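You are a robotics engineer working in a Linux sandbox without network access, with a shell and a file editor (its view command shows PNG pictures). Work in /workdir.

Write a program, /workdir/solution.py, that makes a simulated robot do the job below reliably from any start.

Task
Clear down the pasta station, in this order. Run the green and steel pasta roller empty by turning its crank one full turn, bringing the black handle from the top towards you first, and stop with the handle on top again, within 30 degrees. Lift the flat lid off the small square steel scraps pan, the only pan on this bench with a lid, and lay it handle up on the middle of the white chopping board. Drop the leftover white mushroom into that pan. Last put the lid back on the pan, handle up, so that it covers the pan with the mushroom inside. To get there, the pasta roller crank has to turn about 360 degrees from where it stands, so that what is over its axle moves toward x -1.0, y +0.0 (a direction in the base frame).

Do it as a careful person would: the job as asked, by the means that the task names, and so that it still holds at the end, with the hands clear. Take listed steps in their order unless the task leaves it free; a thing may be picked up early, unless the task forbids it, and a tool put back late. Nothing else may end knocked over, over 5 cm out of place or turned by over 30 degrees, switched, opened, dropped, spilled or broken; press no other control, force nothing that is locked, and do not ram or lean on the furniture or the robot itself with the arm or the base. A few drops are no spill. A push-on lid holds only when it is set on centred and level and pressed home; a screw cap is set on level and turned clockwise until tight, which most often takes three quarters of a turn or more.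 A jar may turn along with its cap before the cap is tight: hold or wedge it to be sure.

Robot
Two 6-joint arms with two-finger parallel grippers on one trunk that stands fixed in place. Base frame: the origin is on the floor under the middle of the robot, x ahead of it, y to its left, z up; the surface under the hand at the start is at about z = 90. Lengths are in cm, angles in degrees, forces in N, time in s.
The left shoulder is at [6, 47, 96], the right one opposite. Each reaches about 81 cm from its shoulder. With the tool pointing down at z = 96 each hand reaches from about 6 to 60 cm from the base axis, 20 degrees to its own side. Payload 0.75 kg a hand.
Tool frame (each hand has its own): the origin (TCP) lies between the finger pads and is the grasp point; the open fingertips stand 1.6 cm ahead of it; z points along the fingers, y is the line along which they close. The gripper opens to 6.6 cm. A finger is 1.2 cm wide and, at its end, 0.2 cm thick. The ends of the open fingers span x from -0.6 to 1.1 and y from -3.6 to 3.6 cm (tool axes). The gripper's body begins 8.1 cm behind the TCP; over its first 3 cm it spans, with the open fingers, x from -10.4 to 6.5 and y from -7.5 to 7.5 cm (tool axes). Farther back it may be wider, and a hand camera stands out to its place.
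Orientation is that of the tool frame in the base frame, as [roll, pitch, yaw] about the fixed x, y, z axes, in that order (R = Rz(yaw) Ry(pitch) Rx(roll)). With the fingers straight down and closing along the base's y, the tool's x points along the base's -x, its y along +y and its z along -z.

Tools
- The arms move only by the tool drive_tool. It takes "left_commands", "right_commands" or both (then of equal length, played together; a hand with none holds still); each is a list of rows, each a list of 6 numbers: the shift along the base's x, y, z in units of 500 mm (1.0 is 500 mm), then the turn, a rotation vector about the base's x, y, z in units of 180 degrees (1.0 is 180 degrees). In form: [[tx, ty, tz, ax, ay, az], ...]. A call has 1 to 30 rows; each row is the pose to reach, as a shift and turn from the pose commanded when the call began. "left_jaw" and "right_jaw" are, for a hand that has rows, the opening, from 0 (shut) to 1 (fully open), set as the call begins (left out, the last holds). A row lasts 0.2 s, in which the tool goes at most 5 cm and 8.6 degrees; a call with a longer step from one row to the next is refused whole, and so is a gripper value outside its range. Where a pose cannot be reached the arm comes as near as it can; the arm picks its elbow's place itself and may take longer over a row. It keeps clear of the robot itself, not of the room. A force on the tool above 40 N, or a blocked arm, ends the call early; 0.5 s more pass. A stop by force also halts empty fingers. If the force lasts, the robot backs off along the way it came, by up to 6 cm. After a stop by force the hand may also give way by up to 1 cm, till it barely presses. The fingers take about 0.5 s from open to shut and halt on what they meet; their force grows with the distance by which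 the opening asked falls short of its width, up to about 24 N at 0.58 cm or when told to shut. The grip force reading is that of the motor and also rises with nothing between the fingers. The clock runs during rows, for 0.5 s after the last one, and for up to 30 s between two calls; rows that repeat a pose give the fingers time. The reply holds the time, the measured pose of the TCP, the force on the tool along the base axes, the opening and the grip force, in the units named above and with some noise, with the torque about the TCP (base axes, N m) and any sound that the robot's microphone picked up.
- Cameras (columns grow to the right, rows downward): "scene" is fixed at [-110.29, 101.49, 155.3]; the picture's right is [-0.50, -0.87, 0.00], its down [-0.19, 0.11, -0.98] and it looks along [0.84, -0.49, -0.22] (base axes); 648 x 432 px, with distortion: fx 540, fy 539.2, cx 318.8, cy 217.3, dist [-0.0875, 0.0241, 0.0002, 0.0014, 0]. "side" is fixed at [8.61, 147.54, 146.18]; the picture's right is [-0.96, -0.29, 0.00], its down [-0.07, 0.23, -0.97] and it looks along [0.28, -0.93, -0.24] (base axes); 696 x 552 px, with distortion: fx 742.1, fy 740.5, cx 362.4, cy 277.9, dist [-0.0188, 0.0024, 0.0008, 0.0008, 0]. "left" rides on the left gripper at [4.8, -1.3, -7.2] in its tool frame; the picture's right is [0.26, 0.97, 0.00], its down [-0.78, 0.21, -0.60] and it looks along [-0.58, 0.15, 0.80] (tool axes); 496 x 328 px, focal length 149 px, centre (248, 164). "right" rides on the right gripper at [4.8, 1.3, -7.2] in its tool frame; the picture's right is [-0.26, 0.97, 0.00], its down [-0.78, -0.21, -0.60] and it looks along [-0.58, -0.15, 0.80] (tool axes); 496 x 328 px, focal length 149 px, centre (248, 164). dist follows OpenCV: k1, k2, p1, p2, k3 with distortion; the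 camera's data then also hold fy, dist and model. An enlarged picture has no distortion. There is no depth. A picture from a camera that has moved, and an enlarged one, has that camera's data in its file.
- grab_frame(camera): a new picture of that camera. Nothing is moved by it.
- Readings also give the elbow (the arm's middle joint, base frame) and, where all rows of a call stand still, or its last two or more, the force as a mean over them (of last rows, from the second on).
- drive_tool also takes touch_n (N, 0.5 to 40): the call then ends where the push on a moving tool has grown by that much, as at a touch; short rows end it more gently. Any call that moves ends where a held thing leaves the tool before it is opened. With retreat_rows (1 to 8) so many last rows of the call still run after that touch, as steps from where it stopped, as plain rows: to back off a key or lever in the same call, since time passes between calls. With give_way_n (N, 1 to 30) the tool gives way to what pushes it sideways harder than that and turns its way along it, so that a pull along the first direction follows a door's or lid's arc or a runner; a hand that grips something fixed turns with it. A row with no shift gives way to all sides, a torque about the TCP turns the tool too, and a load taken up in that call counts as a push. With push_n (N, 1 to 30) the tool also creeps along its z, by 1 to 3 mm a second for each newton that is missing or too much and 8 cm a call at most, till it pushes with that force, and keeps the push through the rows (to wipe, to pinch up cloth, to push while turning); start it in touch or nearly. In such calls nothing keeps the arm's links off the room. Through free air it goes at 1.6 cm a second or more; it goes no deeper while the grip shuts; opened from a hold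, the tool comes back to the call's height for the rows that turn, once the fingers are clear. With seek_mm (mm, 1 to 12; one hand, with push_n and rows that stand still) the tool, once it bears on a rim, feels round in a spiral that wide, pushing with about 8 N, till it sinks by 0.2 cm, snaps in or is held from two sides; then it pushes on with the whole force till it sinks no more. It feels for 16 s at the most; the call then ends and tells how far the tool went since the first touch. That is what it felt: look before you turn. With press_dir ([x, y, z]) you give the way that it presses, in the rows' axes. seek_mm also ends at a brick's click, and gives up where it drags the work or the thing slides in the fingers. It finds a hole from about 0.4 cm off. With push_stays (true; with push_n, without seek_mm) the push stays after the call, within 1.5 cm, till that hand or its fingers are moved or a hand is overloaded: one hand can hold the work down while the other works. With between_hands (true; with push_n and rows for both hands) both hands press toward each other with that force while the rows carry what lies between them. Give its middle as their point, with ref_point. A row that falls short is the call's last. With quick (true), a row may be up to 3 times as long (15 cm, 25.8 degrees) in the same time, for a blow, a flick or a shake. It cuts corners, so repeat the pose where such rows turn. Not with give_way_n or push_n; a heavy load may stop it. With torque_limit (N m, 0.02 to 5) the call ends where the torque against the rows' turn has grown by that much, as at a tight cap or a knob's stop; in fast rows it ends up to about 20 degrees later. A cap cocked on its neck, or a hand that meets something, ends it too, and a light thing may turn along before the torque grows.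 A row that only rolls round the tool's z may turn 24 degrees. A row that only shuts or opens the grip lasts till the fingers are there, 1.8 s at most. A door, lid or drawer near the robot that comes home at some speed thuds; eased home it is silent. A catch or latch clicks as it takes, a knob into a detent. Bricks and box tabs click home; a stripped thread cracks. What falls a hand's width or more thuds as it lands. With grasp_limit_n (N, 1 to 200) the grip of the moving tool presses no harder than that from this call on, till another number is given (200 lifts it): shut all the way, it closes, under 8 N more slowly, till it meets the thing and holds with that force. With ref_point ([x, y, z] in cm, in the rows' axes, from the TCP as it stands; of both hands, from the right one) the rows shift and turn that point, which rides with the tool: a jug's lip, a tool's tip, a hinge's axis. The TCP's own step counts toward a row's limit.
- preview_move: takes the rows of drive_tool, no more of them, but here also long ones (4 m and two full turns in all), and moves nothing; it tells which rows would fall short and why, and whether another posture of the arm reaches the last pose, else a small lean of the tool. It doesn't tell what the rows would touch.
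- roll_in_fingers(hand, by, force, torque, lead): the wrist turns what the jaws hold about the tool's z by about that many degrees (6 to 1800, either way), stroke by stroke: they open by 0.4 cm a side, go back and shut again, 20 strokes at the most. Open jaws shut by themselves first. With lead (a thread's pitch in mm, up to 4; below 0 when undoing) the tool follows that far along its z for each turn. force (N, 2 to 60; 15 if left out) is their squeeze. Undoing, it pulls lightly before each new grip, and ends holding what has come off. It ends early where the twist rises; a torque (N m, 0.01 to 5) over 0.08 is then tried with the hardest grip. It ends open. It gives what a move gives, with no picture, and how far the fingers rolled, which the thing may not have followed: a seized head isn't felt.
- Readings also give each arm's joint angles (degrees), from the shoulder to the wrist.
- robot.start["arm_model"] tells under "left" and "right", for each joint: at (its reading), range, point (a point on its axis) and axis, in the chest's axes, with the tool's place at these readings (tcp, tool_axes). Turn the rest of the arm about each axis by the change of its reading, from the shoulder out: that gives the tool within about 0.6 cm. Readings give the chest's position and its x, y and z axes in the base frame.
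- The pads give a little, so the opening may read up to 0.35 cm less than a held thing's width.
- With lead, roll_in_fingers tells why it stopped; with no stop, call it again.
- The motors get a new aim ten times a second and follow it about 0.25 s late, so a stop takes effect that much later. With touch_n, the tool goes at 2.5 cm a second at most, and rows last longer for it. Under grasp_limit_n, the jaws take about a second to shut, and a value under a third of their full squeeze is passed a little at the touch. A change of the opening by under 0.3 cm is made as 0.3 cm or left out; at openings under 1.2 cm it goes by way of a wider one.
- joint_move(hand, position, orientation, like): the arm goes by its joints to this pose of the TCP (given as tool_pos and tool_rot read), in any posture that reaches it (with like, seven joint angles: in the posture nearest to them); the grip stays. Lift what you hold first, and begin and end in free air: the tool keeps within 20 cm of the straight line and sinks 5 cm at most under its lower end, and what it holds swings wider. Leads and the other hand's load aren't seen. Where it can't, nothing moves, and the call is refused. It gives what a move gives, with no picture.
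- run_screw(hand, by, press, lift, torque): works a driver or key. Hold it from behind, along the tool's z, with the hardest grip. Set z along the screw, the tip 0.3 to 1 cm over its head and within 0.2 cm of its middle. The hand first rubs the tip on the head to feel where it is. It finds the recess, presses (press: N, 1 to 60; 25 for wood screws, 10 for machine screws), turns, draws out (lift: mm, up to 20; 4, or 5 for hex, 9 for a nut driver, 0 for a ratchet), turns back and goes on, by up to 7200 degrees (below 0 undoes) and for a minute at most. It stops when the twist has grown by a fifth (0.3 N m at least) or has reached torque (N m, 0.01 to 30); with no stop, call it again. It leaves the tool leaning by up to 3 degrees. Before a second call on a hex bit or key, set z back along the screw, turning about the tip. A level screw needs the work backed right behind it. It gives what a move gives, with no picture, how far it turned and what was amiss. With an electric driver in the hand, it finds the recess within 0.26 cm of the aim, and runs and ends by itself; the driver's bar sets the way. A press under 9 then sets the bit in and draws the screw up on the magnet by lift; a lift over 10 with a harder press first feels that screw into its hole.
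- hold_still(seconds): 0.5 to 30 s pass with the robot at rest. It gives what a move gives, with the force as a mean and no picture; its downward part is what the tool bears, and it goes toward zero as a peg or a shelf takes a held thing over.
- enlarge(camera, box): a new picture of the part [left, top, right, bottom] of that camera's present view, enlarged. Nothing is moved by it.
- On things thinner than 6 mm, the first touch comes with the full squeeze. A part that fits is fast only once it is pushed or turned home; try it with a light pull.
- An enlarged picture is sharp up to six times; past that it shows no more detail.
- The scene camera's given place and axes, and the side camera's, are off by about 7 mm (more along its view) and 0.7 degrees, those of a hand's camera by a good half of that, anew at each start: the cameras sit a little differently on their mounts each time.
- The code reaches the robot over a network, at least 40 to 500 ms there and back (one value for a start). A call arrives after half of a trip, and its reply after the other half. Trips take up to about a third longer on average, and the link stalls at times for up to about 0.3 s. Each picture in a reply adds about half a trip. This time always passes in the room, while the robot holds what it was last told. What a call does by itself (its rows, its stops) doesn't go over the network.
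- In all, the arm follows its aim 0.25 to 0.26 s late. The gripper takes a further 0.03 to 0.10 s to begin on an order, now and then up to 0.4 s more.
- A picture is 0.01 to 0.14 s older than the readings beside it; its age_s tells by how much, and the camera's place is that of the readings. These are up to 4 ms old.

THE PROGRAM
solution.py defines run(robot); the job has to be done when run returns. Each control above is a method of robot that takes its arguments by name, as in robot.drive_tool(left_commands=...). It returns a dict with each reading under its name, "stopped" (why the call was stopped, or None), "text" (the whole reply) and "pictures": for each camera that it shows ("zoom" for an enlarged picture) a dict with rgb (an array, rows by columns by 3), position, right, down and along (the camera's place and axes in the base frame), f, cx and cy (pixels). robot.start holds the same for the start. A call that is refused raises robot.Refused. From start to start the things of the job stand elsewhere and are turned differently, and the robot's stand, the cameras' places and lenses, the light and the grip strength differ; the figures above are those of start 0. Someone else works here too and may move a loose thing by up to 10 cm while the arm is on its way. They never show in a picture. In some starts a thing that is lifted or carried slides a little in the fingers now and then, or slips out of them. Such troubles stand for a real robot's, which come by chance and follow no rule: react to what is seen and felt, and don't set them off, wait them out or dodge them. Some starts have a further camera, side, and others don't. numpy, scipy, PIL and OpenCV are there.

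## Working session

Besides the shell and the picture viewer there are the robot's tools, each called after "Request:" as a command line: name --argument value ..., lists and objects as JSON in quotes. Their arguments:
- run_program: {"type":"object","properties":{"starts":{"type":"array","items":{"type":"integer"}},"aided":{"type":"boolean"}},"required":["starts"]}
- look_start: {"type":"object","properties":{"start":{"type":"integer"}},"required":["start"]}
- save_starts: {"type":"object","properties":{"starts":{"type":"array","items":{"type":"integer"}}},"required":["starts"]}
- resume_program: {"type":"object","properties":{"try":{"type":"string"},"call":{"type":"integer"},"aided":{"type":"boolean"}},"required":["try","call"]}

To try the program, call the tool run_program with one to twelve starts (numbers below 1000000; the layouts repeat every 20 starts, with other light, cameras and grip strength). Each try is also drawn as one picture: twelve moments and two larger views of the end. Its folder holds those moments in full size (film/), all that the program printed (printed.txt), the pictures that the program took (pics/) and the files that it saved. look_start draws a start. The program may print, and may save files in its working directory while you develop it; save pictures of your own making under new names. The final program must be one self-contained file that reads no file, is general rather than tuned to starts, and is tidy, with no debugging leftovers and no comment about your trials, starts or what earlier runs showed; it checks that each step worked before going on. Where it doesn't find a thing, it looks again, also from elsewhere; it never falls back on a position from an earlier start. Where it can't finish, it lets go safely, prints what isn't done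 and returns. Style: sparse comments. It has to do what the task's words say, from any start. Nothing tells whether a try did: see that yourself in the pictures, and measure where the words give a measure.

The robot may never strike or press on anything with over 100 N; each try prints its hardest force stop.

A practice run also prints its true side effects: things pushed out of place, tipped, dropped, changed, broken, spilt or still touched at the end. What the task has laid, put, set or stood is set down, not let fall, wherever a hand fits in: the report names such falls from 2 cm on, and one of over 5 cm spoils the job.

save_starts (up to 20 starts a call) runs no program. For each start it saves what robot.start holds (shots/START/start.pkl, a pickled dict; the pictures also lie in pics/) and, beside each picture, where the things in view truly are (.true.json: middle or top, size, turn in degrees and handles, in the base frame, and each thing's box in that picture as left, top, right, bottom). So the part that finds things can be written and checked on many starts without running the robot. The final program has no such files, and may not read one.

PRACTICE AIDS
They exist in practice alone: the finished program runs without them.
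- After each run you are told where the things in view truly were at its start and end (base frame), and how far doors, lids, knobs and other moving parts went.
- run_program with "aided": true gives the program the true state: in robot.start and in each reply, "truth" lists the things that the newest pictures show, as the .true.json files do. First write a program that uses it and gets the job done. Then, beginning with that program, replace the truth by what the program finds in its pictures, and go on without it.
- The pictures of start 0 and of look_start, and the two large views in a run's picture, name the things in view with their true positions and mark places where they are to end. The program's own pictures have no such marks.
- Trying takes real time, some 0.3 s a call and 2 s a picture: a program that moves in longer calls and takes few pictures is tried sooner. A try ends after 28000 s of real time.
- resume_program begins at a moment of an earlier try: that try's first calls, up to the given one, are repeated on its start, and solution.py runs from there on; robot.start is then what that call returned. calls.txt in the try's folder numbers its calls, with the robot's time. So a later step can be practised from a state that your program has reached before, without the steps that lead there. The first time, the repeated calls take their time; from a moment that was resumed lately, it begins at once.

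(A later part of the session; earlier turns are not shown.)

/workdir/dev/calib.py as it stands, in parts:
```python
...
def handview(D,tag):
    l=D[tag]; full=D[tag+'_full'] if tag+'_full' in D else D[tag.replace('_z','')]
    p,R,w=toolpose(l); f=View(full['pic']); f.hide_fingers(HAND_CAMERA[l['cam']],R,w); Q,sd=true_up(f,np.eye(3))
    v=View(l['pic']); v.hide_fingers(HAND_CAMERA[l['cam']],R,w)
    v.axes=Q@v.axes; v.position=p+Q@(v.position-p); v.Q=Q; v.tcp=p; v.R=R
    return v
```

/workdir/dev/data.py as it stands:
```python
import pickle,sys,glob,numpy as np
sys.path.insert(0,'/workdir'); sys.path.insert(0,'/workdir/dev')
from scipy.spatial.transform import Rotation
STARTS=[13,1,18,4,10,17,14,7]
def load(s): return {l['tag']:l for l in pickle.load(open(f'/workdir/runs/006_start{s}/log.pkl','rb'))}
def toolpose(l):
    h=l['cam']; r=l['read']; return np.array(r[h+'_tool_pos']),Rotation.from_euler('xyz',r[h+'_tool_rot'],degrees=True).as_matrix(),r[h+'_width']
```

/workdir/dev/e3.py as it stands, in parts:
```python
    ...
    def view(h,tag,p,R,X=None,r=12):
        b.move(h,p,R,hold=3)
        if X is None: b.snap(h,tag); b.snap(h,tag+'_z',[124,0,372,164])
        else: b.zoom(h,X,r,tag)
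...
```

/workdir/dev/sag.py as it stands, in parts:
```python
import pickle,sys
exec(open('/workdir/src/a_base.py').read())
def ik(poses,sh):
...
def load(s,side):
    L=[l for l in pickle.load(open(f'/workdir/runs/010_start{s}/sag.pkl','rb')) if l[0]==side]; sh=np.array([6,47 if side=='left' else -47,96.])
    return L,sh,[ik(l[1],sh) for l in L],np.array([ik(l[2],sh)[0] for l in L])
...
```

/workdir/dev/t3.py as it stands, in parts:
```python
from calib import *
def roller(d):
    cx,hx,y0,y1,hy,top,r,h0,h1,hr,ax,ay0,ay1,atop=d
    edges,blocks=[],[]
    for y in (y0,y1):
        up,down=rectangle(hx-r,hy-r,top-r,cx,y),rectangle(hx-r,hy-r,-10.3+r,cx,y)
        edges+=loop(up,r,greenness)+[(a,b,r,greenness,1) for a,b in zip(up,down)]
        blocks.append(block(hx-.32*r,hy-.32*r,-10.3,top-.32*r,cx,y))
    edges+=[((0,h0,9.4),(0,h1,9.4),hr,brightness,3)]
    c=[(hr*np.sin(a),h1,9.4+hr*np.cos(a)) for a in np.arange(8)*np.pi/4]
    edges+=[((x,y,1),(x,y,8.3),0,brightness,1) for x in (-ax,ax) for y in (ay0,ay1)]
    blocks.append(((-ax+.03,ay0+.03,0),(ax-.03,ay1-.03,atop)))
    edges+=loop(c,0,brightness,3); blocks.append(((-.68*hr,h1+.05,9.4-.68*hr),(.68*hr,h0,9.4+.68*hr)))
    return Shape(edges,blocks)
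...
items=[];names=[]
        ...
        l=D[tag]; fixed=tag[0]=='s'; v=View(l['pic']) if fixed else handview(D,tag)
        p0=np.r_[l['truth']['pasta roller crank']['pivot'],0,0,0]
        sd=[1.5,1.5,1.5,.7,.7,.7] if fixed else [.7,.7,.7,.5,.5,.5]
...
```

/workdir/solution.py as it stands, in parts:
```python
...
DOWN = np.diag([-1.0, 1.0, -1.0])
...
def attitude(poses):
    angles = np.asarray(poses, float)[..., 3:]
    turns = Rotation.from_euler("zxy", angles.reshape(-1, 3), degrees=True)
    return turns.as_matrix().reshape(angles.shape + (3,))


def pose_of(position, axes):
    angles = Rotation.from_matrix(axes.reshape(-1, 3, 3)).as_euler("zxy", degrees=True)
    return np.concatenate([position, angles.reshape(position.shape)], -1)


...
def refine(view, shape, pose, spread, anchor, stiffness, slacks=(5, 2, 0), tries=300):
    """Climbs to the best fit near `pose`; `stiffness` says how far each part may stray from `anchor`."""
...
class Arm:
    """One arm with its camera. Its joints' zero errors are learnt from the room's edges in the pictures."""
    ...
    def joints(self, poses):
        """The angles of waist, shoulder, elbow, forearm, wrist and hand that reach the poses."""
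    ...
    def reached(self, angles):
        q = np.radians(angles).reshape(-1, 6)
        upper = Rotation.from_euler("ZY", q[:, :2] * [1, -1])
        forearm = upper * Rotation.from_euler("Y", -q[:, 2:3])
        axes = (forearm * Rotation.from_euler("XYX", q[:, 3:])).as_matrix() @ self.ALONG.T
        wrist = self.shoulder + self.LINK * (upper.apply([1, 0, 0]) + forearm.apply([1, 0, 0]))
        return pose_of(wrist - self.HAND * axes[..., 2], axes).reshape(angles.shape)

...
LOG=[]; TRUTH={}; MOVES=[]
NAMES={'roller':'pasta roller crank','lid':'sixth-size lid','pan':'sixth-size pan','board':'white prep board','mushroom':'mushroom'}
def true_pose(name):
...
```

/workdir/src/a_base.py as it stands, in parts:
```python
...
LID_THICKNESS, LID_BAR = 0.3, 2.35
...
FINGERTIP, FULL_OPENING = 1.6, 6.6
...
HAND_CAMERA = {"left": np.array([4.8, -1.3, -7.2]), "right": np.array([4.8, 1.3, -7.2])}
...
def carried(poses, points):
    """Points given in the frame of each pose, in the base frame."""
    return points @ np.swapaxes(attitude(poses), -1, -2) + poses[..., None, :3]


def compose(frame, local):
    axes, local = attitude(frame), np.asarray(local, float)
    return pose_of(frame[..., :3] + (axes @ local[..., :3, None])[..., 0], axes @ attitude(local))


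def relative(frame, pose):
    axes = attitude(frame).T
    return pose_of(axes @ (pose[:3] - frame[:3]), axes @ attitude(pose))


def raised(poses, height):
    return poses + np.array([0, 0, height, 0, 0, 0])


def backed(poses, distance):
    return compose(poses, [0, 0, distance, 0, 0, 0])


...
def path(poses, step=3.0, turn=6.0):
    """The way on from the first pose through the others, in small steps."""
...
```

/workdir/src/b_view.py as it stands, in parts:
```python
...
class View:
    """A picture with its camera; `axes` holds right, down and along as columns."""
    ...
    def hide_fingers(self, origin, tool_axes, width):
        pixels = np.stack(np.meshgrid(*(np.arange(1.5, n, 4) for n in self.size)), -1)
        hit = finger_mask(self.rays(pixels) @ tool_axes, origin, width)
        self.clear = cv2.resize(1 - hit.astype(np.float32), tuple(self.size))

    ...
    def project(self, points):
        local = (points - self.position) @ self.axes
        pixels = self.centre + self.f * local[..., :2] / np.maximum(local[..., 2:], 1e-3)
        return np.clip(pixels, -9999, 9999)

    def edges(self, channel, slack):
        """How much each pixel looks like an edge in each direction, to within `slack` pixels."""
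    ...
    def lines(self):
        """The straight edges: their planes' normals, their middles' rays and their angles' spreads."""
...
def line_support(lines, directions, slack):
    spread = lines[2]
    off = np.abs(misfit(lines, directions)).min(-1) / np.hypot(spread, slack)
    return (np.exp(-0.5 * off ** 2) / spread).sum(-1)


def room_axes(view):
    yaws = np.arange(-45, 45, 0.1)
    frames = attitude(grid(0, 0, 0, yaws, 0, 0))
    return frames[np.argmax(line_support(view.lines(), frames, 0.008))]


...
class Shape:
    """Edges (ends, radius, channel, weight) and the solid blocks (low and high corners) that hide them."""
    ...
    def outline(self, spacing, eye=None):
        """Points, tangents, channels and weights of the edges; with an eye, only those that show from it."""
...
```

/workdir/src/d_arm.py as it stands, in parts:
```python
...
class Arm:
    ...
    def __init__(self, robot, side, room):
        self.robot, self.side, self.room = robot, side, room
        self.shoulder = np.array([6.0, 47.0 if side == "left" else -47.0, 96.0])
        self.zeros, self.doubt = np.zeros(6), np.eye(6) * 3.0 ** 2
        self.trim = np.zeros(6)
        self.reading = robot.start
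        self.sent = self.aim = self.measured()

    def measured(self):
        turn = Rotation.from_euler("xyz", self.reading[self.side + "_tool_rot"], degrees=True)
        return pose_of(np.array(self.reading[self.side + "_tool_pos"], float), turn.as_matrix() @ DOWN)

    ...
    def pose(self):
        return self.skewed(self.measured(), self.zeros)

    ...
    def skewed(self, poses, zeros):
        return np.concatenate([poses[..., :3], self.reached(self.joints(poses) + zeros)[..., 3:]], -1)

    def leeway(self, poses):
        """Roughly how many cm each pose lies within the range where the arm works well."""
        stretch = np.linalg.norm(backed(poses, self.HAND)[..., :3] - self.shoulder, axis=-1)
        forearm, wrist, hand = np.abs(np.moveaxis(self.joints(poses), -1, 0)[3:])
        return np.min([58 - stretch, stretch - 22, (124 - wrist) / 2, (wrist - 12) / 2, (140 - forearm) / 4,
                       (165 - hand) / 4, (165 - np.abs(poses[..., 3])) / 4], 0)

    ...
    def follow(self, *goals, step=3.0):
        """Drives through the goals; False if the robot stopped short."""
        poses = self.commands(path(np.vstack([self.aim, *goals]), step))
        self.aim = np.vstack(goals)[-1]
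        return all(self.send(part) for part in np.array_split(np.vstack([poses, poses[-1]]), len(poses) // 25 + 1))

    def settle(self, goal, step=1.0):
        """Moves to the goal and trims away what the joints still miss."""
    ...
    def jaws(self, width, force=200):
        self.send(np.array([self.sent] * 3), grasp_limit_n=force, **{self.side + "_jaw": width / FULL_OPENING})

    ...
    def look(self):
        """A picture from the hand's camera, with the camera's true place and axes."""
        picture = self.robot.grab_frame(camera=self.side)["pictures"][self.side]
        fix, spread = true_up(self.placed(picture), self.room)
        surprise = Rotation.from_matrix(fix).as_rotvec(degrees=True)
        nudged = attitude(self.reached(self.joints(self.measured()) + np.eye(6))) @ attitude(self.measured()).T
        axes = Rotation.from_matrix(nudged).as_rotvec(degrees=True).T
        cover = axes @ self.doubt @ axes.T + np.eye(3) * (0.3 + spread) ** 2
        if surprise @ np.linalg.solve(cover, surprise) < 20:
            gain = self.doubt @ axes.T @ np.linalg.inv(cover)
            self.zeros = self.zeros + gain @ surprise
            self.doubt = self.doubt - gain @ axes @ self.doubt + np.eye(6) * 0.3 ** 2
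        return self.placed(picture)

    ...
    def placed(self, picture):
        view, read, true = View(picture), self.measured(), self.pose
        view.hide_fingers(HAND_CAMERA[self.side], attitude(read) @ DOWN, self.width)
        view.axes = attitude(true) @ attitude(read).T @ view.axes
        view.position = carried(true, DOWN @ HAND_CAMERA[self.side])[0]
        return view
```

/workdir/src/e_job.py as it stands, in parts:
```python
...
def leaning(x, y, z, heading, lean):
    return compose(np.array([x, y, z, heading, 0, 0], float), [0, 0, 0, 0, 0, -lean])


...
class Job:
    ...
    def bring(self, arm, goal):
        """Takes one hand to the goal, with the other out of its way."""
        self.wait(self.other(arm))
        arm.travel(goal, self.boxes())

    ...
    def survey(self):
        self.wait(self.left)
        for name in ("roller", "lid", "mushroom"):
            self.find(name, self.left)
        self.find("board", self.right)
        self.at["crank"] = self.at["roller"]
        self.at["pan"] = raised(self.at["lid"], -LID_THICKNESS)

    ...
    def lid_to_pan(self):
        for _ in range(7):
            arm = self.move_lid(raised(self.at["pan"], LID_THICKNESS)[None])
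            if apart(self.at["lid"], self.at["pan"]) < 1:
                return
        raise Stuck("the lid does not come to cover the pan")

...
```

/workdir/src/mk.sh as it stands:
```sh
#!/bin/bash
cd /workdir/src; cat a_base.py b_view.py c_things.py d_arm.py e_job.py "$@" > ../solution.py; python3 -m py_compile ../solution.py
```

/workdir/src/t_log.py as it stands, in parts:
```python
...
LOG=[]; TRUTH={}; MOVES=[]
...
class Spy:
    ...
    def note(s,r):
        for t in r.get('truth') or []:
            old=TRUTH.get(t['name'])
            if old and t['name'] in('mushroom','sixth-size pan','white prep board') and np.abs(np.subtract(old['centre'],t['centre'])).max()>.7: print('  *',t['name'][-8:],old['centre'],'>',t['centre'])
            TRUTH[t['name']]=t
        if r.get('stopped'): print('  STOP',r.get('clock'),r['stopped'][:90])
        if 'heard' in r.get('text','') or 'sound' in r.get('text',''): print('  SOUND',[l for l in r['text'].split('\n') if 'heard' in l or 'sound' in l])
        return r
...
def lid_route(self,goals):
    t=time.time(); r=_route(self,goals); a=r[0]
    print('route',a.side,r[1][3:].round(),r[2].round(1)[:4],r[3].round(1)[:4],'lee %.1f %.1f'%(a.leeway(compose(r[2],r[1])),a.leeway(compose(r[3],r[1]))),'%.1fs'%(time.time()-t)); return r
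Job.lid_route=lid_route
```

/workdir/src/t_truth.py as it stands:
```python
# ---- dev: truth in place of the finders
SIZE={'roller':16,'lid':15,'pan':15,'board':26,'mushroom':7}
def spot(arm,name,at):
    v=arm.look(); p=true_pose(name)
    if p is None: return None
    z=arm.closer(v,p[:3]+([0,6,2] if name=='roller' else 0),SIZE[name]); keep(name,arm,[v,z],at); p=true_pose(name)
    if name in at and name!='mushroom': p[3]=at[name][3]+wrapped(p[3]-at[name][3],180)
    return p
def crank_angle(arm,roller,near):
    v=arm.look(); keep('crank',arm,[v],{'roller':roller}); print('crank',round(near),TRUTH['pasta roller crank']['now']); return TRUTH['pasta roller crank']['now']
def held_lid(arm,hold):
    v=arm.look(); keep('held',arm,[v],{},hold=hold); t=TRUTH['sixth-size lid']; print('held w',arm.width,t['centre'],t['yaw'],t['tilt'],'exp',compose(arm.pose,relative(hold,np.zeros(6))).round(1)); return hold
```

```bash
cd /workdir/dev && cat > tcp.py <<'E'
from calib import *
import pickle
src=open('t3.py').read(); exec(src[src.index('def roller'):src.index('d0=')])
ROL=roller([-1.47,4.86,1.3,20.7,1.12,5.52,.59,-1.9,-8.5,1.02,.62,-1.85,-1.39,10]); LID=lid([8.7,8.0,2.48,2.35,0.37])
out={}
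for s in STARTS:
    D=load(s); rows=[]
    for tag,name in(('v1_z','lid'),('v1_z','rol'),('v2_z','lid'),('v3_z','rol'),('c16','rol'),('c6','rol'),('l20','lid'),('l12','lid'),('l5','lid'),('v5_z','lid')):
        v=handview(D,tag); T=D[tag]['truth']
        p0=np.r_[T['sixth-size lid']['centre'][:2],96.8,0,0,0] if name=='lid' else np.r_[T['pasta roller crank']['pivot'],0,0,0]
        p,q,seen=refine(v,LID if name=='lid' else ROL,p0,[.8,.8,.8,.3,.3,.3],p0,[1.2,1.2,1.2,.3,.3,.3],slacks=(8,4,2,0))
        if q>.45 and seen>.2: rows.append((tag,name,D[tag]['cam'],v.tcp,v.R,v.Q,(p0-p)[:3],q))
    out[s]=rows
pickle.dump(out,open('tcp.pkl','wb'))
E
python3 tcp.py; cat > tcp2.py <<'E'
import pickle
exec(open('/workdir/solution.py').read().split('# ---- dev')[0])
class R: start=pickle.load(open('/workdir/shots/0/start.pkl','rb'))
L=Arm(R,'left',np.eye(3)); np.set_printoptions(suppress=True,linewidth=200)
for s,rows in pickle.load(open('tcp.pkl','rb')).items():
    A=[];b=[];raw=[]
    for tag,name,cam,p,Rr,Q,e,q in rows:
        if cam!='left': continue
        m=pose_of(p,Rr@DOWN); n=L.reached(L.joints(m)+.1*np.eye(6)); Jp=(n[:,:3]-p).T*10; Jr=Rotation.from_matrix(attitude(n)@attitude(m).T).as_rotvec(degrees=True).T*10
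        A+=[np.c_[Jp,Q@Rr,np.eye(3)]/.2,np.c_[Jr,np.zeros((3,6))]/.3]; b+=[e/.2,Rotation.from_matrix(Q).as_rotvec(degrees=True)/.3]; raw.append(e)
    A=np.vstack(A); b=np.concatenate(b); o=[]
    for sd in ([3]*6+[.3]*3+[.01]*3,[3]*6+[1.5]*3+[.01]*3,[3]*6+[1.5]*3+[1.5]*3):
        x=np.linalg.solve(A.T@A+np.diag(1/np.square(sd)),A.T@b); r=(b-A@x).reshape(-1,2,3); o.append('%.2f/%.2f'%(.2*np.sqrt((r[:,0]**2).mean()),.3*np.sqrt((r[:,1]**2).mean())))
        if sd[6]>1 and sd[-1]<1: x2=x
    print(s,len(raw),'raw mean',np.mean(raw,0).round(1),'sd',np.std(raw,0).round(2),o,x2.round(1)[:9])
E
python3 tcp2.py
```

```text
13 9 raw mean [-0.5 -0.3  0.6] sd [0.36 0.34 0.34] ['0.22/0.35', '0.22/0.34', '0.19/0.33'] [-1.8  0.4 -1.   4.3 -1.6 -1.7  0.5 -0.4 -0.7]
1 9 raw mean [-0.  -0.2  0.2] sd [0.31 0.13 0.38] ['0.22/0.29', '0.22/0.29', '0.21/0.28'] [ 0.  -0.1 -0.1  0.6  0.4  1.1 -0.3 -0.4 -0.3]
18 9 raw mean [-1.  -0.6  0.7] sd [0.18 0.4  0.88] ['0.57/0.35', '0.55/0.37', '0.51/0.35'] [ 0.   0.1 -1.3 -0.1 -3.9 -3.1  0.9 -0.2 -1.6]
4 9 raw mean [-0.4 -0.4  0.7] sd [0.35 0.4  0.36] ['0.25/0.28', '0.25/0.27', '0.20/0.26'] [-1.4  0.4 -1.5  3.7 -2.8  3.   0.5 -0.2 -0.9]
10 9 raw mean [-0.5  0.2  0.4] sd [0.16 0.14 0.26] ['0.15/0.38', '0.15/0.38', '0.14/0.38'] [-0.5  0.3 -0.4  1.3  0.5 -2.7  0.1 -0.1 -0.5]
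17 9 raw mean [0.1 0.  0.3] sd [0.28 0.23 0.69] ['0.35/0.22', '0.35/0.22', '0.34/0.22'] [-1.  -0.3  0.5  3.2  0.9  0.2 -0.  -0.4  0. ]
14 9 raw mean [-0.1  0.1  0.3] sd [0.41 0.37 0.37] ['0.26/0.30', '0.25/0.30', '0.23/0.29'] [-1.5 -0.3  0.9  4.7  2.1  2.   0.  -0.6  0.3]
7 9 raw mean [ 0.  -0.5 -0.2] sd [0.28 0.27 0.66] ['0.34/0.22', '0.34/0.22', '0.32/0.22'] [ 0.7 -0.7  0.2 -1.5 -0.5 -1.4 -0.1 -0.4 -0.3]
```

```bash
cd /workdir/dev && cat > tcp3.py <<'E'
exec(open('tcp2.py').read().split('for s,rows')[0])
def jac(m):
    n=L.reached(L.joints(m)+.1*np.eye(6)); return (n[:,:3]-m[:3]).T*10,Rotation.from_matrix(attitude(n)@attitude(m).T).as_rotvec(degrees=True).T*10
data=pickle.load(open('tcp.pkl','rb'))
def test(ref,sd,zs,verbose=False):
    H0=np.diag(1/np.square(zs))
    for m in ref: J=jac(m)[0]; H0=H0+J.T@J/sd**2
    tot=[];tot2=[]
    for s,rows in data.items():
        H=H0.copy(); g=np.zeros(6); P=[]
        for tag,name,cam,p,Rr,Q,e,q in rows:
            if cam!='left': continue
            Jp,Jr=jac(pose_of(p,Rr@DOWN)); H+=Jr.T@Jr/.4**2; g+=Jr.T@Rotation.from_matrix(Q).as_rotvec(degrees=True)/.4**2; P.append((Jp,e))
        x=np.linalg.solve(H,g); r=np.array([e-Jp@x for Jp,e in P]); tot.append(r); tot2.append(r-r.mean(0))
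        if verbose: print(s,x.round(1),r.mean(0).round(2),r.std(0).round(2))
    r=np.vstack(tot); return np.sqrt((r**2).mean(0)).round(2),np.vstack(tot2).std(0).round(2)
print('none',test([],1,[3]*6)); print('small',test([],1,[1.5,.5,.7,3,3,3]))
for r in (30,40,50):
  for z,lean in ((96,0),(110,0),(100,20)):
    print(r,z,lean,*[test([leaning(6+r,47,z,0,lean)],sd,[1.5,1,1.5,3,3,3]) for sd in(.2,.5)])
test([leaning(46,47,100,0,0)],.4,[1.5,1,1.5,3,3,3],True)
E
python3 tcp3.py
```

```text
none (array([0.96, 0.43, 0.64]), array([0.24, 0.25, 0.52]))
small (array([0.9 , 0.45, 0.58]), array([0.23, 0.24, 0.51]))
30 96 0 (array([0.57, 0.44, 0.56]), array([0.23, 0.36, 0.52])) (array([0.75, 0.4 , 0.57]), array([0.22, 0.27, 0.51]))
30 110 0 (array([0.55, 0.46, 0.55]), array([0.23, 0.37, 0.52])) (array([0.71, 0.41, 0.56]), array([0.21, 0.27, 0.51]))
30 100 20 (array([0.61, 0.42, 0.56]), array([0.22, 0.33, 0.52])) (array([0.77, 0.4 , 0.58]), array([0.22, 0.26, 0.51]))
40 96 0 (array([0.61, 0.42, 0.57]), array([0.22, 0.33, 0.52])) (array([0.75, 0.41, 0.57]), array([0.21, 0.27, 0.5 ]))
40 110 0 (array([0.58, 0.44, 0.56]), array([0.22, 0.34, 0.52])) (array([0.72, 0.41, 0.56]), array([0.21, 0.27, 0.5 ]))
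40 100 20 (array([0.67, 0.41, 0.58]), array([0.22, 0.3 , 0.51])) (array([0.78, 0.41, 0.58]), array([0.22, 0.26, 0.5 ]))
50 96 0 (array([0.64, 0.42, 0.59]), array([0.22, 0.3 , 0.52])) (array([0.75, 0.42, 0.57]), array([0.21, 0.26, 0.5 ]))
50 110 0 (array([0.65, 0.45, 0.56]), array([0.21, 0.29, 0.51])) (array([0.75, 0.44, 0.56]), array([0.21, 0.26, 0.5 ]))
50 100 20 (array([0.69, 0.42, 0.6 ]), array([0.22, 0.28, 0.51])) (array([0.79, 0.42, 0.58]), array([0.22, 0.25, 0.5 ]))
13 [-1.5  0.3 -0.9  4.2 -1.6 -1.4] [-0.95 -0.31  0.26] [0.23 0.27 0.26]
1 [-0.2 -0.2  0.   0.7  0.5  0.8] [-0.03 -0.29  0.31] [0.32 0.16 0.35]
18 [-0.   1.  -1.1 -0.2 -3.1 -2.8] [-1.26 -0.15  0.25] [0.13 0.35 0.95]
4 [-1.4  0.6 -1.2  3.7 -2.3  3.2] [-0.85 -0.21  0.27] [0.23 0.3  0.25]
10 [-0.7 -0.2  0.2  1.3  0.6 -2.8] [-0.47  0.2   0.38] [0.13 0.18 0.26]
17 [-1.2 -0.2  0.3  3.2  0.8  0. ] [ 0.02 -0.17 -0.07] [0.16 0.27 0.62]
14 [-1.3 -0.5  0.7  4.6  1.7  2. ] [-0.19 -0.42 -0.17] [0.19 0.44 0.15]
7 [ 0.5 -0.  -0.3 -1.5 -0.3 -1.4] [ 0.05 -0.43  0.11] [0.23 0.18 0.65]
```

```bash
cd /workdir/src && cat > t_tcp.py <<'E'
def run(robot):
    robot=Spy(robot); J=Job(robot); L=J.left; J.survey(); log=[]
    zs=L.zeros.copy(); hold=backed(np.array([0,0,LID_BAR,0,0,-35.]),.2); g=compose(J.at['lid'],hold)
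    J.bring(L,backed(g,10)); L.look(); L.jaws(4); L.settle(g); L.jaws(0); L.follow(raised(g,13)); L.look()
    dice=np.random.default_rng(1)
    while len(log)<26:
        p=leaning(dice.uniform(28,50),dice.uniform(-5,24),dice.uniform(110,118),dice.uniform(-70,10),dice.uniform(5,70))
        if L.leeway(path([L.aim,p])).min()<2: continue
        L.follow(p); log.append((L.measured(),TRUTH['sixth-size lid'],L.width))
    L.follow(raised(g,13)); L.settle(raised(g,.5)); L.jaws(4); L.follow(backed(g,12))
    pickle.dump((zs,log),open('tcp.pkl','wb'))
E
./mk.sh t_log.py t_truth.py t_tcp.py
```

```text
(no output)
```

Request:
run_program --starts '[0,13,18]' --aided true

```text
start 0: the program ran to its end; ended at 130 s after 50 calls; force stops 0; side effects: pan lid is still touched; pan lid was dropped, not set down; sixth-size lid was let fall 20 cm into its place; picture: runs/013_start0/film.png
truly, at the start (base frame, cm): pasta roller crank middle [58.5, 36.9, 108.9], turned to 0.0 degrees (shut 0.0, open 360.0); sixth-size lid middle [48.0, 9.0, 98.1], turned 0.0 degrees; white prep board middle [46.0, -20.0, 90.6], turned 90.0 degrees; mushroom middle [50.7, 24.7, 91.5], turned 58.0 degrees; sixth-size pan middle [48.0, 9.0, 93.2], turned 0.0 degrees; pizza base middle [44.0, -50.0, 90.3], turned 0.0 degrees; ramekin of garlic oil middle [37.0, -68.0, 92.0], turned 0.0 degrees; measuring jug middle [43.0, -80.0, 97.2], turned 90.0 degrees; washed lettuce heart middle [67.2, -46.0, 92.4], turned 30.0 degrees; front pasta roll middle [54.3, 52.0, 101.5], turned to 0.0 degrees (shut 0.0, open 360.0); washed lettuce heart middle [67.3, -55.1, 92.4], turned 15.0 degrees; third-size pan middle [67.0, -55.0, 93.2], turned 90.0 degrees
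truly, at the end (base frame, cm): pasta roller crank middle [58.5, 36.9, 108.9], turned to 0.0 degrees (shut 0.0, open 360.0); sixth-size lid middle [24.6, 12.4, 90.0], turned -42.0 degrees; white prep board middle [46.0, -20.0, 90.6], turned 90.0 degrees; mushroom middle [50.7, 24.7, 91.5], turned 58.0 degrees; sixth-size pan middle [48.1, 9.1, 93.2], turned 0.0 degrees; egg middle [64.2, -21.0, 93.9], turned 40.0 degrees; egg middle [69.7, -15.5, 93.8], turned 79.0 degrees; stand mixer speed dial middle [75.5, 30.3, 118.8], turned to 0.0 degrees (shut 0.0, open 120.0); egg tray middle [67.0, -21.0, 91.4], turned 0.0 degrees; pizza base middle [44.0, -50.0, 90.3], turned 0.0 degrees; stand mixer middle [84.0, 23.0, 101.2], turned 90.0 degrees
truly, parts that move: pasta roller crank turns from 0 (shut) to 360 (open) degrees: 0 at the start, 0 to 0 on the way, 0 at the end; front pasta roll turns from 0 (shut) to 360 (open) degrees: 0 at the start, 0 to 0 on the way, 0 at the end; stand mixer speed dial turns from 0 (shut) to 120 (open) degrees: 0 at the start, 0 to 0 on the way, 0 at the end; stand mixer head turns from 0 (shut) to 50 (open) degrees: 0 at the start, 0 to 0 on the way, 0 at the end; back pasta roll turns from 0 (shut) to 360 (open) degrees: 0 at the start, 0 to 0 on the way, 0 at the end; stand mixer beater turns from 0 (shut) to 180 (open) degrees: 0 at the start, 0 to 0 on the way, 0 at the end
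  STOP 104.0 stopped in row 7 (left hand): the held thing left the tool; the commanded pose is now the

start 13: the program ran to its end; ended at 105 s after 50 calls; force stops 0; side effects: pan lid is still touched; pan lid was dropped, not set down; sixth-size lid was let fall 20 cm into its place; picture: runs/013_start13/film.png
truly, at the start (base frame, cm): pasta roller crank middle [58.5, 46.9, 108.9], turned to 0.0 degrees (shut 0.0, open 360.0); sixth-size lid middle [48.0, 19.0, 98.1], turned 0.0 degrees; white prep board middle [46.0, -10.0, 90.6], turned 90.0 degrees; mushroom middle [41.5, 36.7, 91.5], turned -103.0 degrees; sixth-size pan middle [48.0, 19.0, 93.2], turned 0.0 degrees; ramekin of garlic oil middle [37.0, -58.0, 92.0], turned 0.0 degrees; pizza base middle [44.0, -40.0, 90.3], turned 0.0 degrees; measuring jug middle [43.0, -70.0, 97.2], turned 90.0 degrees; front pasta roll middle [54.3, 62.0, 101.5], turned to 0.0 degrees (shut 0.0, open 360.0); washed lettuce heart middle [67.3, -45.1, 92.4], turned 15.0 degrees; back pasta roll middle [58.5, 62.0, 101.5], turned to 0.0 degrees (shut 0.0, open 360.0); third-size pan middle [67.0, -45.0, 93.2], turned 90.0 degrees; washed lettuce heart middle [66.9, -54.1, 92.4], turned 0.0 degrees
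truly, at the end (base frame, cm): pasta roller crank middle [58.5, 46.9, 108.9], turned to 0.0 degrees (shut 0.0, open 360.0); sixth-size lid middle [23.8, 13.6, 89.7], turned -29.0 degrees; white prep board middle [46.0, -10.0, 90.6], turned 90.0 degrees; mushroom middle [41.5, 36.7, 91.5], turned -103.0 degrees; sixth-size pan middle [48.0, 19.0, 93.2], turned 0.0 degrees; pizza base middle [44.0, -40.0, 90.3], turned 0.0 degrees; egg middle [69.7, -5.5, 93.8], turned 79.0 degrees; egg middle [64.2, -11.0, 93.9], turned 40.0 degrees; stand mixer speed dial middle [75.5, 40.3, 118.8], turned to 0.0 degrees (shut 0.0, open 120.0); egg tray middle [67.0, -11.0, 91.4], turned 0.0 degrees; stand mixer middle [84.0, 33.0, 101.2], turned 90.0 degrees
truly, parts that move: pasta roller crank turns from 0 (shut) to 360 (open) degrees: 0 at the start, 0 to 0 on the way, 0 at the end; front pasta roll turns from 0 (shut) to 360 (open) degrees: 0 at the start, 0 to 0 on the way, 0 at the end; back pasta roll turns from 0 (shut) to 360 (open) degrees: 0 at the start, 0 to 0 on the way, 0 at the end; stand mixer speed dial turns from 0 (shut) to 120 (open) degrees: 0 at the start, 0 to 0 on the way, 0 at the end; stand mixer head turns from 0 (shut) to 50 (open) degrees: 0 at the start, 0 to 0 on the way, 0 at the end
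  STOP 54.6 stopped in row 10 (left hand): the held thing left the tool; the commanded pose is now the

start 18: the program ran to its end; ended at 117 s after 50 calls; force stops 0; side effects: none; picture: runs/013_start18/film.png
truly, at the start (base frame, cm): pasta roller crank middle [63.5, 41.9, 108.9], turned to 0.0 degrees (shut 0.0, open 360.0); sixth-size lid middle [53.0, 14.0, 98.1], turned 0.0 degrees; white prep board middle [51.0, -15.0, 90.6], turned 90.0 degrees; mushroom middle [44.7, 39.7, 91.5], turned 83.0 degrees; sixth-size pan middle [53.0, 14.0, 93.2], turned 0.0 degrees; ramekin of garlic oil middle [42.0, -63.0, 92.0], turned 0.0 degrees; pizza base middle [49.0, -45.0, 90.3], turned 0.0 degrees; measuring jug middle [48.0, -75.0, 97.2], turned 90.0 degrees
truly, at the end (base frame, cm): pasta roller crank middle [63.5, 41.9, 108.9], turned to 0.0 degrees (shut 0.0, open 360.0); sixth-size lid middle [53.0, 13.3, 98.1], turned -1.0 degrees; white prep board middle [51.0, -15.0, 90.6], turned 90.0 degrees; mushroom middle [44.7, 39.7, 91.5], turned 83.0 degrees; sixth-size pan middle [53.0, 14.0, 93.2], turned 0.0 degrees; egg middle [74.7, -10.5, 93.8], turned 79.0 degrees; egg middle [69.2, -16.0, 93.9], turned 40.0 degrees; stand mixer speed dial middle [80.5, 35.3, 118.8], turned to 0.0 degrees (shut 0.0, open 120.0); egg tray middle [72.0, -16.0, 91.4], turned 0.0 degrees; stand mixer middle [89.0, 28.0, 101.2], turned 90.0 degrees
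truly, parts that move: pasta roller crank turns from 0 (shut) to 360 (open) degrees: 0 at the start, 0 to 0 on the way, 0 at the end; stand mixer speed dial turns from 0 (shut) to 120 (open) degrees: 0 at the start, 0 to 0 on the way, 0 at the end; stand mixer head turns from 0 (shut) to 50 (open) degrees: 0 at the start, 0 to 0 on the way, 0 at the end; front pasta roll turns from 0 (shut) to 360 (open) degrees: 0 at the start, 0 to 0 on the way, 0 at the end; back pasta roll turns from 0 (shut) to 360 (open) degrees: 0 at the start, 0 to 0 on the way, 0 at the end
```

```bash
cd /workdir/dev && cat > tcp4.py <<'E'
exec(open('tcp2.py').read().split('for s,rows')[0])
from scipy.optimize import least_squares
for s in (0,13,18):
    zs,log=pickle.load(open(f'/workdir/runs/013_start{s}/tcp.pkl','rb')); M=np.array([l[0] for l in log]); H=np.array([l[1]['handles'][0] for l in log]); q=L.joints(M)
    print(s,'vision zeros',zs.round(1),'w',log[0][2],log[-1][2],'raw',(H-M[:,:3]).mean(0).round(2),(H-M[:,:3]).std(0).round(2))
    def f(x): return (carried(L.reached(q+x[:6]),x[6:9][None])[:,0]+x[9:]-H).ravel()
    for sd in ([3]*5+[.01]+[1]*3+[.01]*3,[3]*5+[.01]+[1]*3+[1]*3):
        x=least_squares(lambda x:np.r_[f(x)/.1,x/sd],np.zeros(12)).x; print('   ',x.round(2),f(x).reshape(-1,3).std(0).round(2))
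E
python3 tcp4.py
```

```text
0 vision zeros [ 0.4  1.5  1.5  0.6 -1.2 -0.9] w 0.71 0.0 raw [-2.87 -2.36 -4.88] [6.14 2.49 9.09]
    [-7.44 -4.4   2.45  7.76 10.75  0.   -0.07 -1.17 -2.99 -0.01 -0.11 -0.04] [6.16 2.56 8.87]
    [ -2.9    5.29  28.55  21.31  46.31  -0.     0.58  -2.9    4.2    6.7  -13.9  -24.22] [5.6  2.45 8.75]
13 vision zeros [ 0.1  0.3  0.3  4.1 -1.4  1.2] w 0.7 0.0 raw [ -7.45   0.73 -14.53] [ 7.41  6.17 11.39]
    [  0.65 -28.87  -4.57 -44.36  85.77  -0.     9.12  -2.21  11.57   0.04  -0.08  -0.04] [ 6.59  5.59 10.32]
    [  9.84  -0.16 -15.76 -74.77  93.61  -0.     6.23   2.65   9.7    4.09 -12.69 -16.75] [6.67 5.73 9.81]
18 vision zeros [ 0.5  1.2  1.2  0.1 -0.8 -1. ] w 0.7 0.7 raw [-0.01 -0.85 -0.03] [0.13 0.19 0.31]
    [-0.39  0.73 -0.74 -1.07 -2.42 -0.    0.14  0.01 -0.49 -0.01  0.   -0.  ] [0.07 0.14 0.11]
    [ 0.41  0.07  0.22 -0.68 -2.59  0.    0.2   0.03 -0.67 -0.98 -0.1  -0.06] [0.03 0.03 0.04]
```

```bash
cd /workdir/dev && sed -i "s/rb')); M=/rb')); log=[l for l in log if l[2]>.3]; print(len(log)); M=/" tcp4.py && python3 tcp4.py; cat > tcp5.py <<'E'
exec(open('tcp3.py').read().split('def test')[0])
def test(ref,zs,verbose=False):
    J0=jac(ref)[0]; tot=[];tot2=[]
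    for s,rows in data.items():
        H=np.diag(1/np.square(zs)); g=np.zeros(6); P=[]
        for tag,name,cam,p,Rr,Q,e,q in rows:
            if cam!='left': continue
            Jp,Jr=jac(pose_of(p,Rr@DOWN)); H+=Jr.T@Jr/.4**2; g+=Jr.T@Rotation.from_matrix(Q).as_rotvec(degrees=True)/.4**2; P.append((Jp,e))
        x=np.linalg.solve(H,g); r=np.array([e-(Jp-J0)@x for Jp,e in P]); tot.append(r); tot2.append(r-r.mean(0))
        if verbose: print(s,x.round(1),r.mean(0).round(2),r.std(0).round(2))
    r=np.vstack(tot); return r.mean(0).round(2),r.std(0).round(2),np.vstack(tot2).std(0).round(2)
for ref in ([36,47,116,0,0],[46,47,100,0,0],[46,27,100,-25,0],[46,27,100,-25,20],[36,20,100,-40,0],[46,10,100,-40,0]):
    print(ref,*test(leaning(*ref),[1.5,.4,.5,3,3,3]))
test(leaning(46,27,100,-25,0),[1.5,.4,.5,3,3,3],True)
E
python3 tcp5.py; python3 - <<'E'
import pickle
for s in (0,13):
    zs,log=pickle.load(open(f'/workdir/runs/013_start{s}/tcp.pkl','rb'))
    i=[k for k,l in enumerate(log) if l[2]<.3][0]
    for l in log[max(0,i-4):i+1]: print(s,l[0].round(0),l[1]['handles'],l[1]['tilt'],l[2])
E
```

```text
21
0 vision zeros [ 0.4  1.5  1.5  0.6 -1.2 -0.9] w 0.71 0.71 raw [-0.08 -1.49 -0.47] [0.23 0.28 0.73]
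    [-1.61 -0.93  0.72  0.77 -0.52  0.    0.37 -0.08 -0.64 -0.01  0.   -0.  ] [0.27 0.25 0.56]
    [ 0.14 -2.43  1.8   1.33 -2.    0.    0.46 -0.03 -1.28 -2.25  0.02  0.7 ] [0.16 0.15 0.49]
11
13 vision zeros [ 0.1  0.3  0.3  4.1 -1.4  1.2] w 0.7 0.7 raw [-0.01 -0.89 -1.38] [0.22 0.44 0.42]
    [-1.24 -0.77  0.49  2.99 -0.33 -0.   -0.85 -0.23 -1.11 -0.   -0.    0.  ] [0.08 0.09 0.12]
    [-0.92 -0.65 -0.23  2.84 -0.51 -0.   -0.71 -0.12 -1.09 -0.2  -0.33  0.28] [0.06 0.08 0.12]
26
18 vision zeros [ 0.5  1.2  1.2  0.1 -0.8 -1. ] w 0.7 0.7 raw [-0.01 -0.85 -0.03] [0.13 0.19 0.31]
    [-0.39  0.73 -0.74 -1.07 -2.42 -0.    0.14  0.01 -0.49 -0.01  0.   -0.  ] [0.07 0.14 0.11]
    [ 0.41  0.07  0.22 -0.68 -2.59  0.    0.2   0.03 -0.67 -0.98 -0.1  -0.06] [0.03 0.03 0.04]
[36, 47, 116, 0, 0] [-0.4   0.11  0.07] [0.37 0.42 0.53] [0.23 0.24 0.51]
[46, 47, 100, 0, 0] [-0.45  0.05  0.06] [0.37 0.37 0.53] [0.23 0.24 0.51]
[46, 27, 100, -25, 0] [-0.34 -0.08  0.05] [0.35 0.35 0.53] [0.23 0.24 0.51]
[46, 27, 100, -25, 20] [-0.4  -0.17  0.11] [0.37 0.3  0.56] [0.23 0.24 0.51]
[36, 20, 100, -40, 0] [-0.28 -0.12  0.06] [0.4  0.4  0.53] [0.23 0.24 0.51]
[46, 10, 100, -40, 0] [-0.36 -0.25  0.04] [0.41 0.37 0.53] [0.23 0.24 0.51]
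13 [-1.1 -0.2 -0.4  4.1 -1.8 -1.1] [-0.57  0.01 -0.13] [0.25 0.23 0.33]
1 [-0.2 -0.1 -0.1  0.7  0.4  0.9] [-0.14 -0.17  0.17] [0.31 0.15 0.36]
18 [-0.   0.   0.  -0.2 -3.  -2.7] [-0.69 -0.4   0.25] [0.12 0.29 0.88]
4 [-1.1 -0.2 -0.4  3.6 -2.4  3.5] [-0.4  -0.13 -0.06] [0.27 0.16 0.38]
10 [-0.7 -0.  -0.   1.3  0.7 -2.9] [-0.64  0.18  0.33] [0.12 0.19 0.22]
17 [-0.9  0.   0.   3.1  0.6  0.2] [-0.02  0.12 -0.02] [0.17 0.24 0.63]
14 [-0.7  0.   0.   4.4  1.4  2.4] [-0.31  0.27 -0.11] [0.27 0.38 0.14]
7 [ 0.4 -0.1 -0.1 -1.4 -0.2 -1.5] [ 0.02 -0.52 -0.04] [0.22 0.19 0.64]
0 [ 32.  13. 112. -48. -25. -22.] [[31.9, 11.1, 110.9]] 4 0.71
0 [ 40.   9. 114. -41. -39. -36.] [[40.0, 6.9, 113.9]] 12 0.71
0 [ 34.  21. 114. -47.  -9.  -9.] [[34.2, 20.3, 112.6]] 30 0.71
0 [ 43.  -1. 113. -30. -21. -37.] [[42.8, -2.4, 112.2]] 1 0.71
0 [ 36.  14. 112. -38. -23. -29.] [[24.4, 12.4, 91.0]] 28 0.0
13 [ 34.   1. 115.  -1.  -4. -63.] [[34.2, -0.1, 114.3]] 33 0.7
13 [ 31.   9. 117. -28. -24. -33.] [[31.5, 7.9, 115.3]] 8 0.7
13 [ 28.  14. 117.  -1.  -2. -58.] [[28.8, 13.0, 116.6]] 28 0.7
13 [ 43.   2. 116. -34. -45. -40.] [[42.6, 0.7, 113.9]] 23 0.7
13 [ 30.  18. 112. -37. -19. -18.] [[23.6, 13.6, 90.7]] 27 0.0
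```

```bash
cd /workdir/src && python3 - <<'E'
s=open('d_arm.py').read()
s=s.replace('''        self.zeros, self.doubt = np.zeros(6), np.eye(6) * 3.0 ** 2
''','''        self.zeros, self.doubt = np.zeros(6), np.diag([1.2, 0.5, 0.6, 3.0, 3.0, 3.0]) ** 2
        self.mount, self.open_frames = DOWN @ HAND_CAMERA[side], []
''')
s=s.replace('''        return np.concatenate([poses[..., :3], self.reached(self.joints(poses) + zeros)[..., 3:]], -1)
''','''        """The poses with the joints off by `zeros`; the readings are right for a hand that points down."""
        usual = np.array([46, 0.6 * self.shoulder[1], 100, -0.5 * self.shoulder[1], 0, 0])
        shift = (self.reached(self.joints(usual) + zeros) - usual) * [1, 1, 1, 0, 0, 0]
        return self.reached(self.joints(poses) + zeros) - shift
''')
s=s.replace("np.eye(6) * 0.3 ** 2\n        return self.placed(picture)","""np.eye(6) * 0.05 ** 2
        if self.width > FULL_OPENING - 0.15 and len(self.open_frames) < 10:
            self.open_frames.append(np.sqrt(picture["rgb"].astype(np.float32)))
            self.find_mount(View({**picture, "rgb": np.mean(self.open_frames, 0) ** 2}))
        return self.placed(picture)

    def find_mount(self, view):
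        \"\"\"Places the camera on the hand by the fingertips, which alone stay sharp in the mean of its pictures.\"\"\"
        view.axes, view.position = attitude(self.measured()).T @ view.axes, DOWN @ HAND_CAMERA[self.side]
        spread = np.array([0.3, 0.3, 0.4, 0.2, 0.2, 0.2])
        fingers, _, _ = refine(view, FINGERS, np.zeros(6), spread, np.zeros(6), spread, (3, 1, 0))
        self.mount = view.position - fingers[:3]""")
s=s.replace("view.hide_fingers(HAND_CAMERA[self.side], attitude(read) @ DOWN, self.width)","view.hide_fingers(DOWN @ self.mount, attitude(read) @ DOWN, self.width)")
s=s.replace("carried(true, DOWN @ HAND_CAMERA[self.side])[0]","carried(true, self.mount)[0]")
open('d_arm.py','w').write(s)
s=open('b_view.py').read()
s=s.replace('''    return frames[np.argmax(line_support(view.lines(), frames, 0.008))]''','''    best = np.argmax(line_support(view.lines(), frames, 0.008))
    return frames[best] if abs(yaws[best]) > 2 else np.eye(3)''').replace('''def room_axes(view):
''','''def room_axes(view):
    """The room's axes; a turn within the fixed camera's own error counts as none."""
''')
open('b_view.py','w').write(s)
open('c_things.py','w').write('''def edges(corners, radius=0.0, channel=brightness, weight=1):
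    return [(a, b, radius, channel, weight) for a, b in zip(corners, corners[1:])]


def rectangle(half_x, half_y, z, x=0.0, y=0.0):
    return [(x + i * half_x, y + j * half_y, z) for i, j in ((1, 1), (-1, 1), (-1, -1), (1, -1), (1, 1))]


def finger_edges(side):
    return (edges([(-1.42, side * 4.8, 1.5), (-0.78, side * 3.49, -1.6)], weight=3)
            + edges([(1.55, side * 3.58, 2.5), (0.17, side * 3.21, -1.6)], weight=3)
            + edges([(-0.78, side * 3.49, -1.6), (-0.78, side * 3.21, -1.6), (0.17, side * 3.21, -1.6)], weight=8))


FINGERS = Shape(finger_edges(1) + finger_edges(-1))


''')
t=open('t_truth.py').read()
t=t.replace("print('held w',arm.width,t['centre'],t['yaw'],t['tilt'],'exp',compose(arm.pose,relative(hold,np.zeros(6))).round(1))","print('held',arm.width,(np.array(t['centre'])-compose(arm.pose,relative(hold,np.zeros(6)))[:3]-[0,0,1.3]).round(1),t['tilt'],(arm.mount-DOWN@HAND_CAMERA[arm.side]).round(2),arm.zeros.round(1))")
open('t_truth.py','w').write(t)
t=open('t_log.py').read()
t=t.replace("    print('route'","    if VERBOSE: print('route'").replace("LOG=[];","VERBOSE=False; LOG=[];").replace("t['name'] in('mushroom',","(VERBOSE or t['name']!='mushroom' or max(t['centre'][2],old['centre'][2])<92) and t['name'] in('mushroom',")
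open('t_log.py','w').write(t)
E
./mk.sh t_log.py t_truth.py; sed -i 's/apart(self.at\["lid"\], self.at\["pan"\]) < 1:/apart(self.at["lid"], self.at["pan"]) < 2.5:/' ../solution.py
cat > ../dev/lg.py <<'E'
import pickle,sys,glob,re,time
sys.path.insert(0,'/workdir')
from mont import mont
exec(''.join(open('/workdir/src/'+f).read() for f in('a_base.py','b_view.py','c_things.py','d_arm.py','e_job.py')))
np.set_printoptions(suppress=True,linewidth=200,precision=2)
def entries(pat,tag='.'):
    for d in sorted(glob.glob('/workdir/runs/'+pat)):
        for i,e in enumerate(pickle.load(open(d+'/log.pkl','rb'))):
            if re.match(tag,e['tag']):
                vs=[]
                for a in e['views']:
                    v=View.__new__(View); v.__dict__.update(a); v.clear=v.clear.astype(np.float32)/255; v.cache={}; vs.append(v)
                e['views']=vs; e['id']=d.split('/')[-1].replace('start','')+':%d'%i; yield e
def draw(view,shape=None,pose=None,s=1,im=None,col=(0,0,255),text=None):
    if im is None: im=cv2.resize(view.rgb[:,:,::-1].copy(),None,fx=s,fy=s,interpolation=cv2.INTER_CUBIC)
    if shape is not None and pose is not None:
        P=shape.outline(.8,attitude(pose).T@(view.position-pose[:3]))[0]
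        for u,v in (view.project(carried(pose,P))+.5)*s-.5: cv2.circle(im,(int(u*16),int(v*16)),14,col,-1,cv2.LINE_AA,4)
    if text: cv2.putText(im,text,(4,im.shape[0]-6),0,.5,(0,255,255),1)
    return im
E
```

```text
(no output)
```

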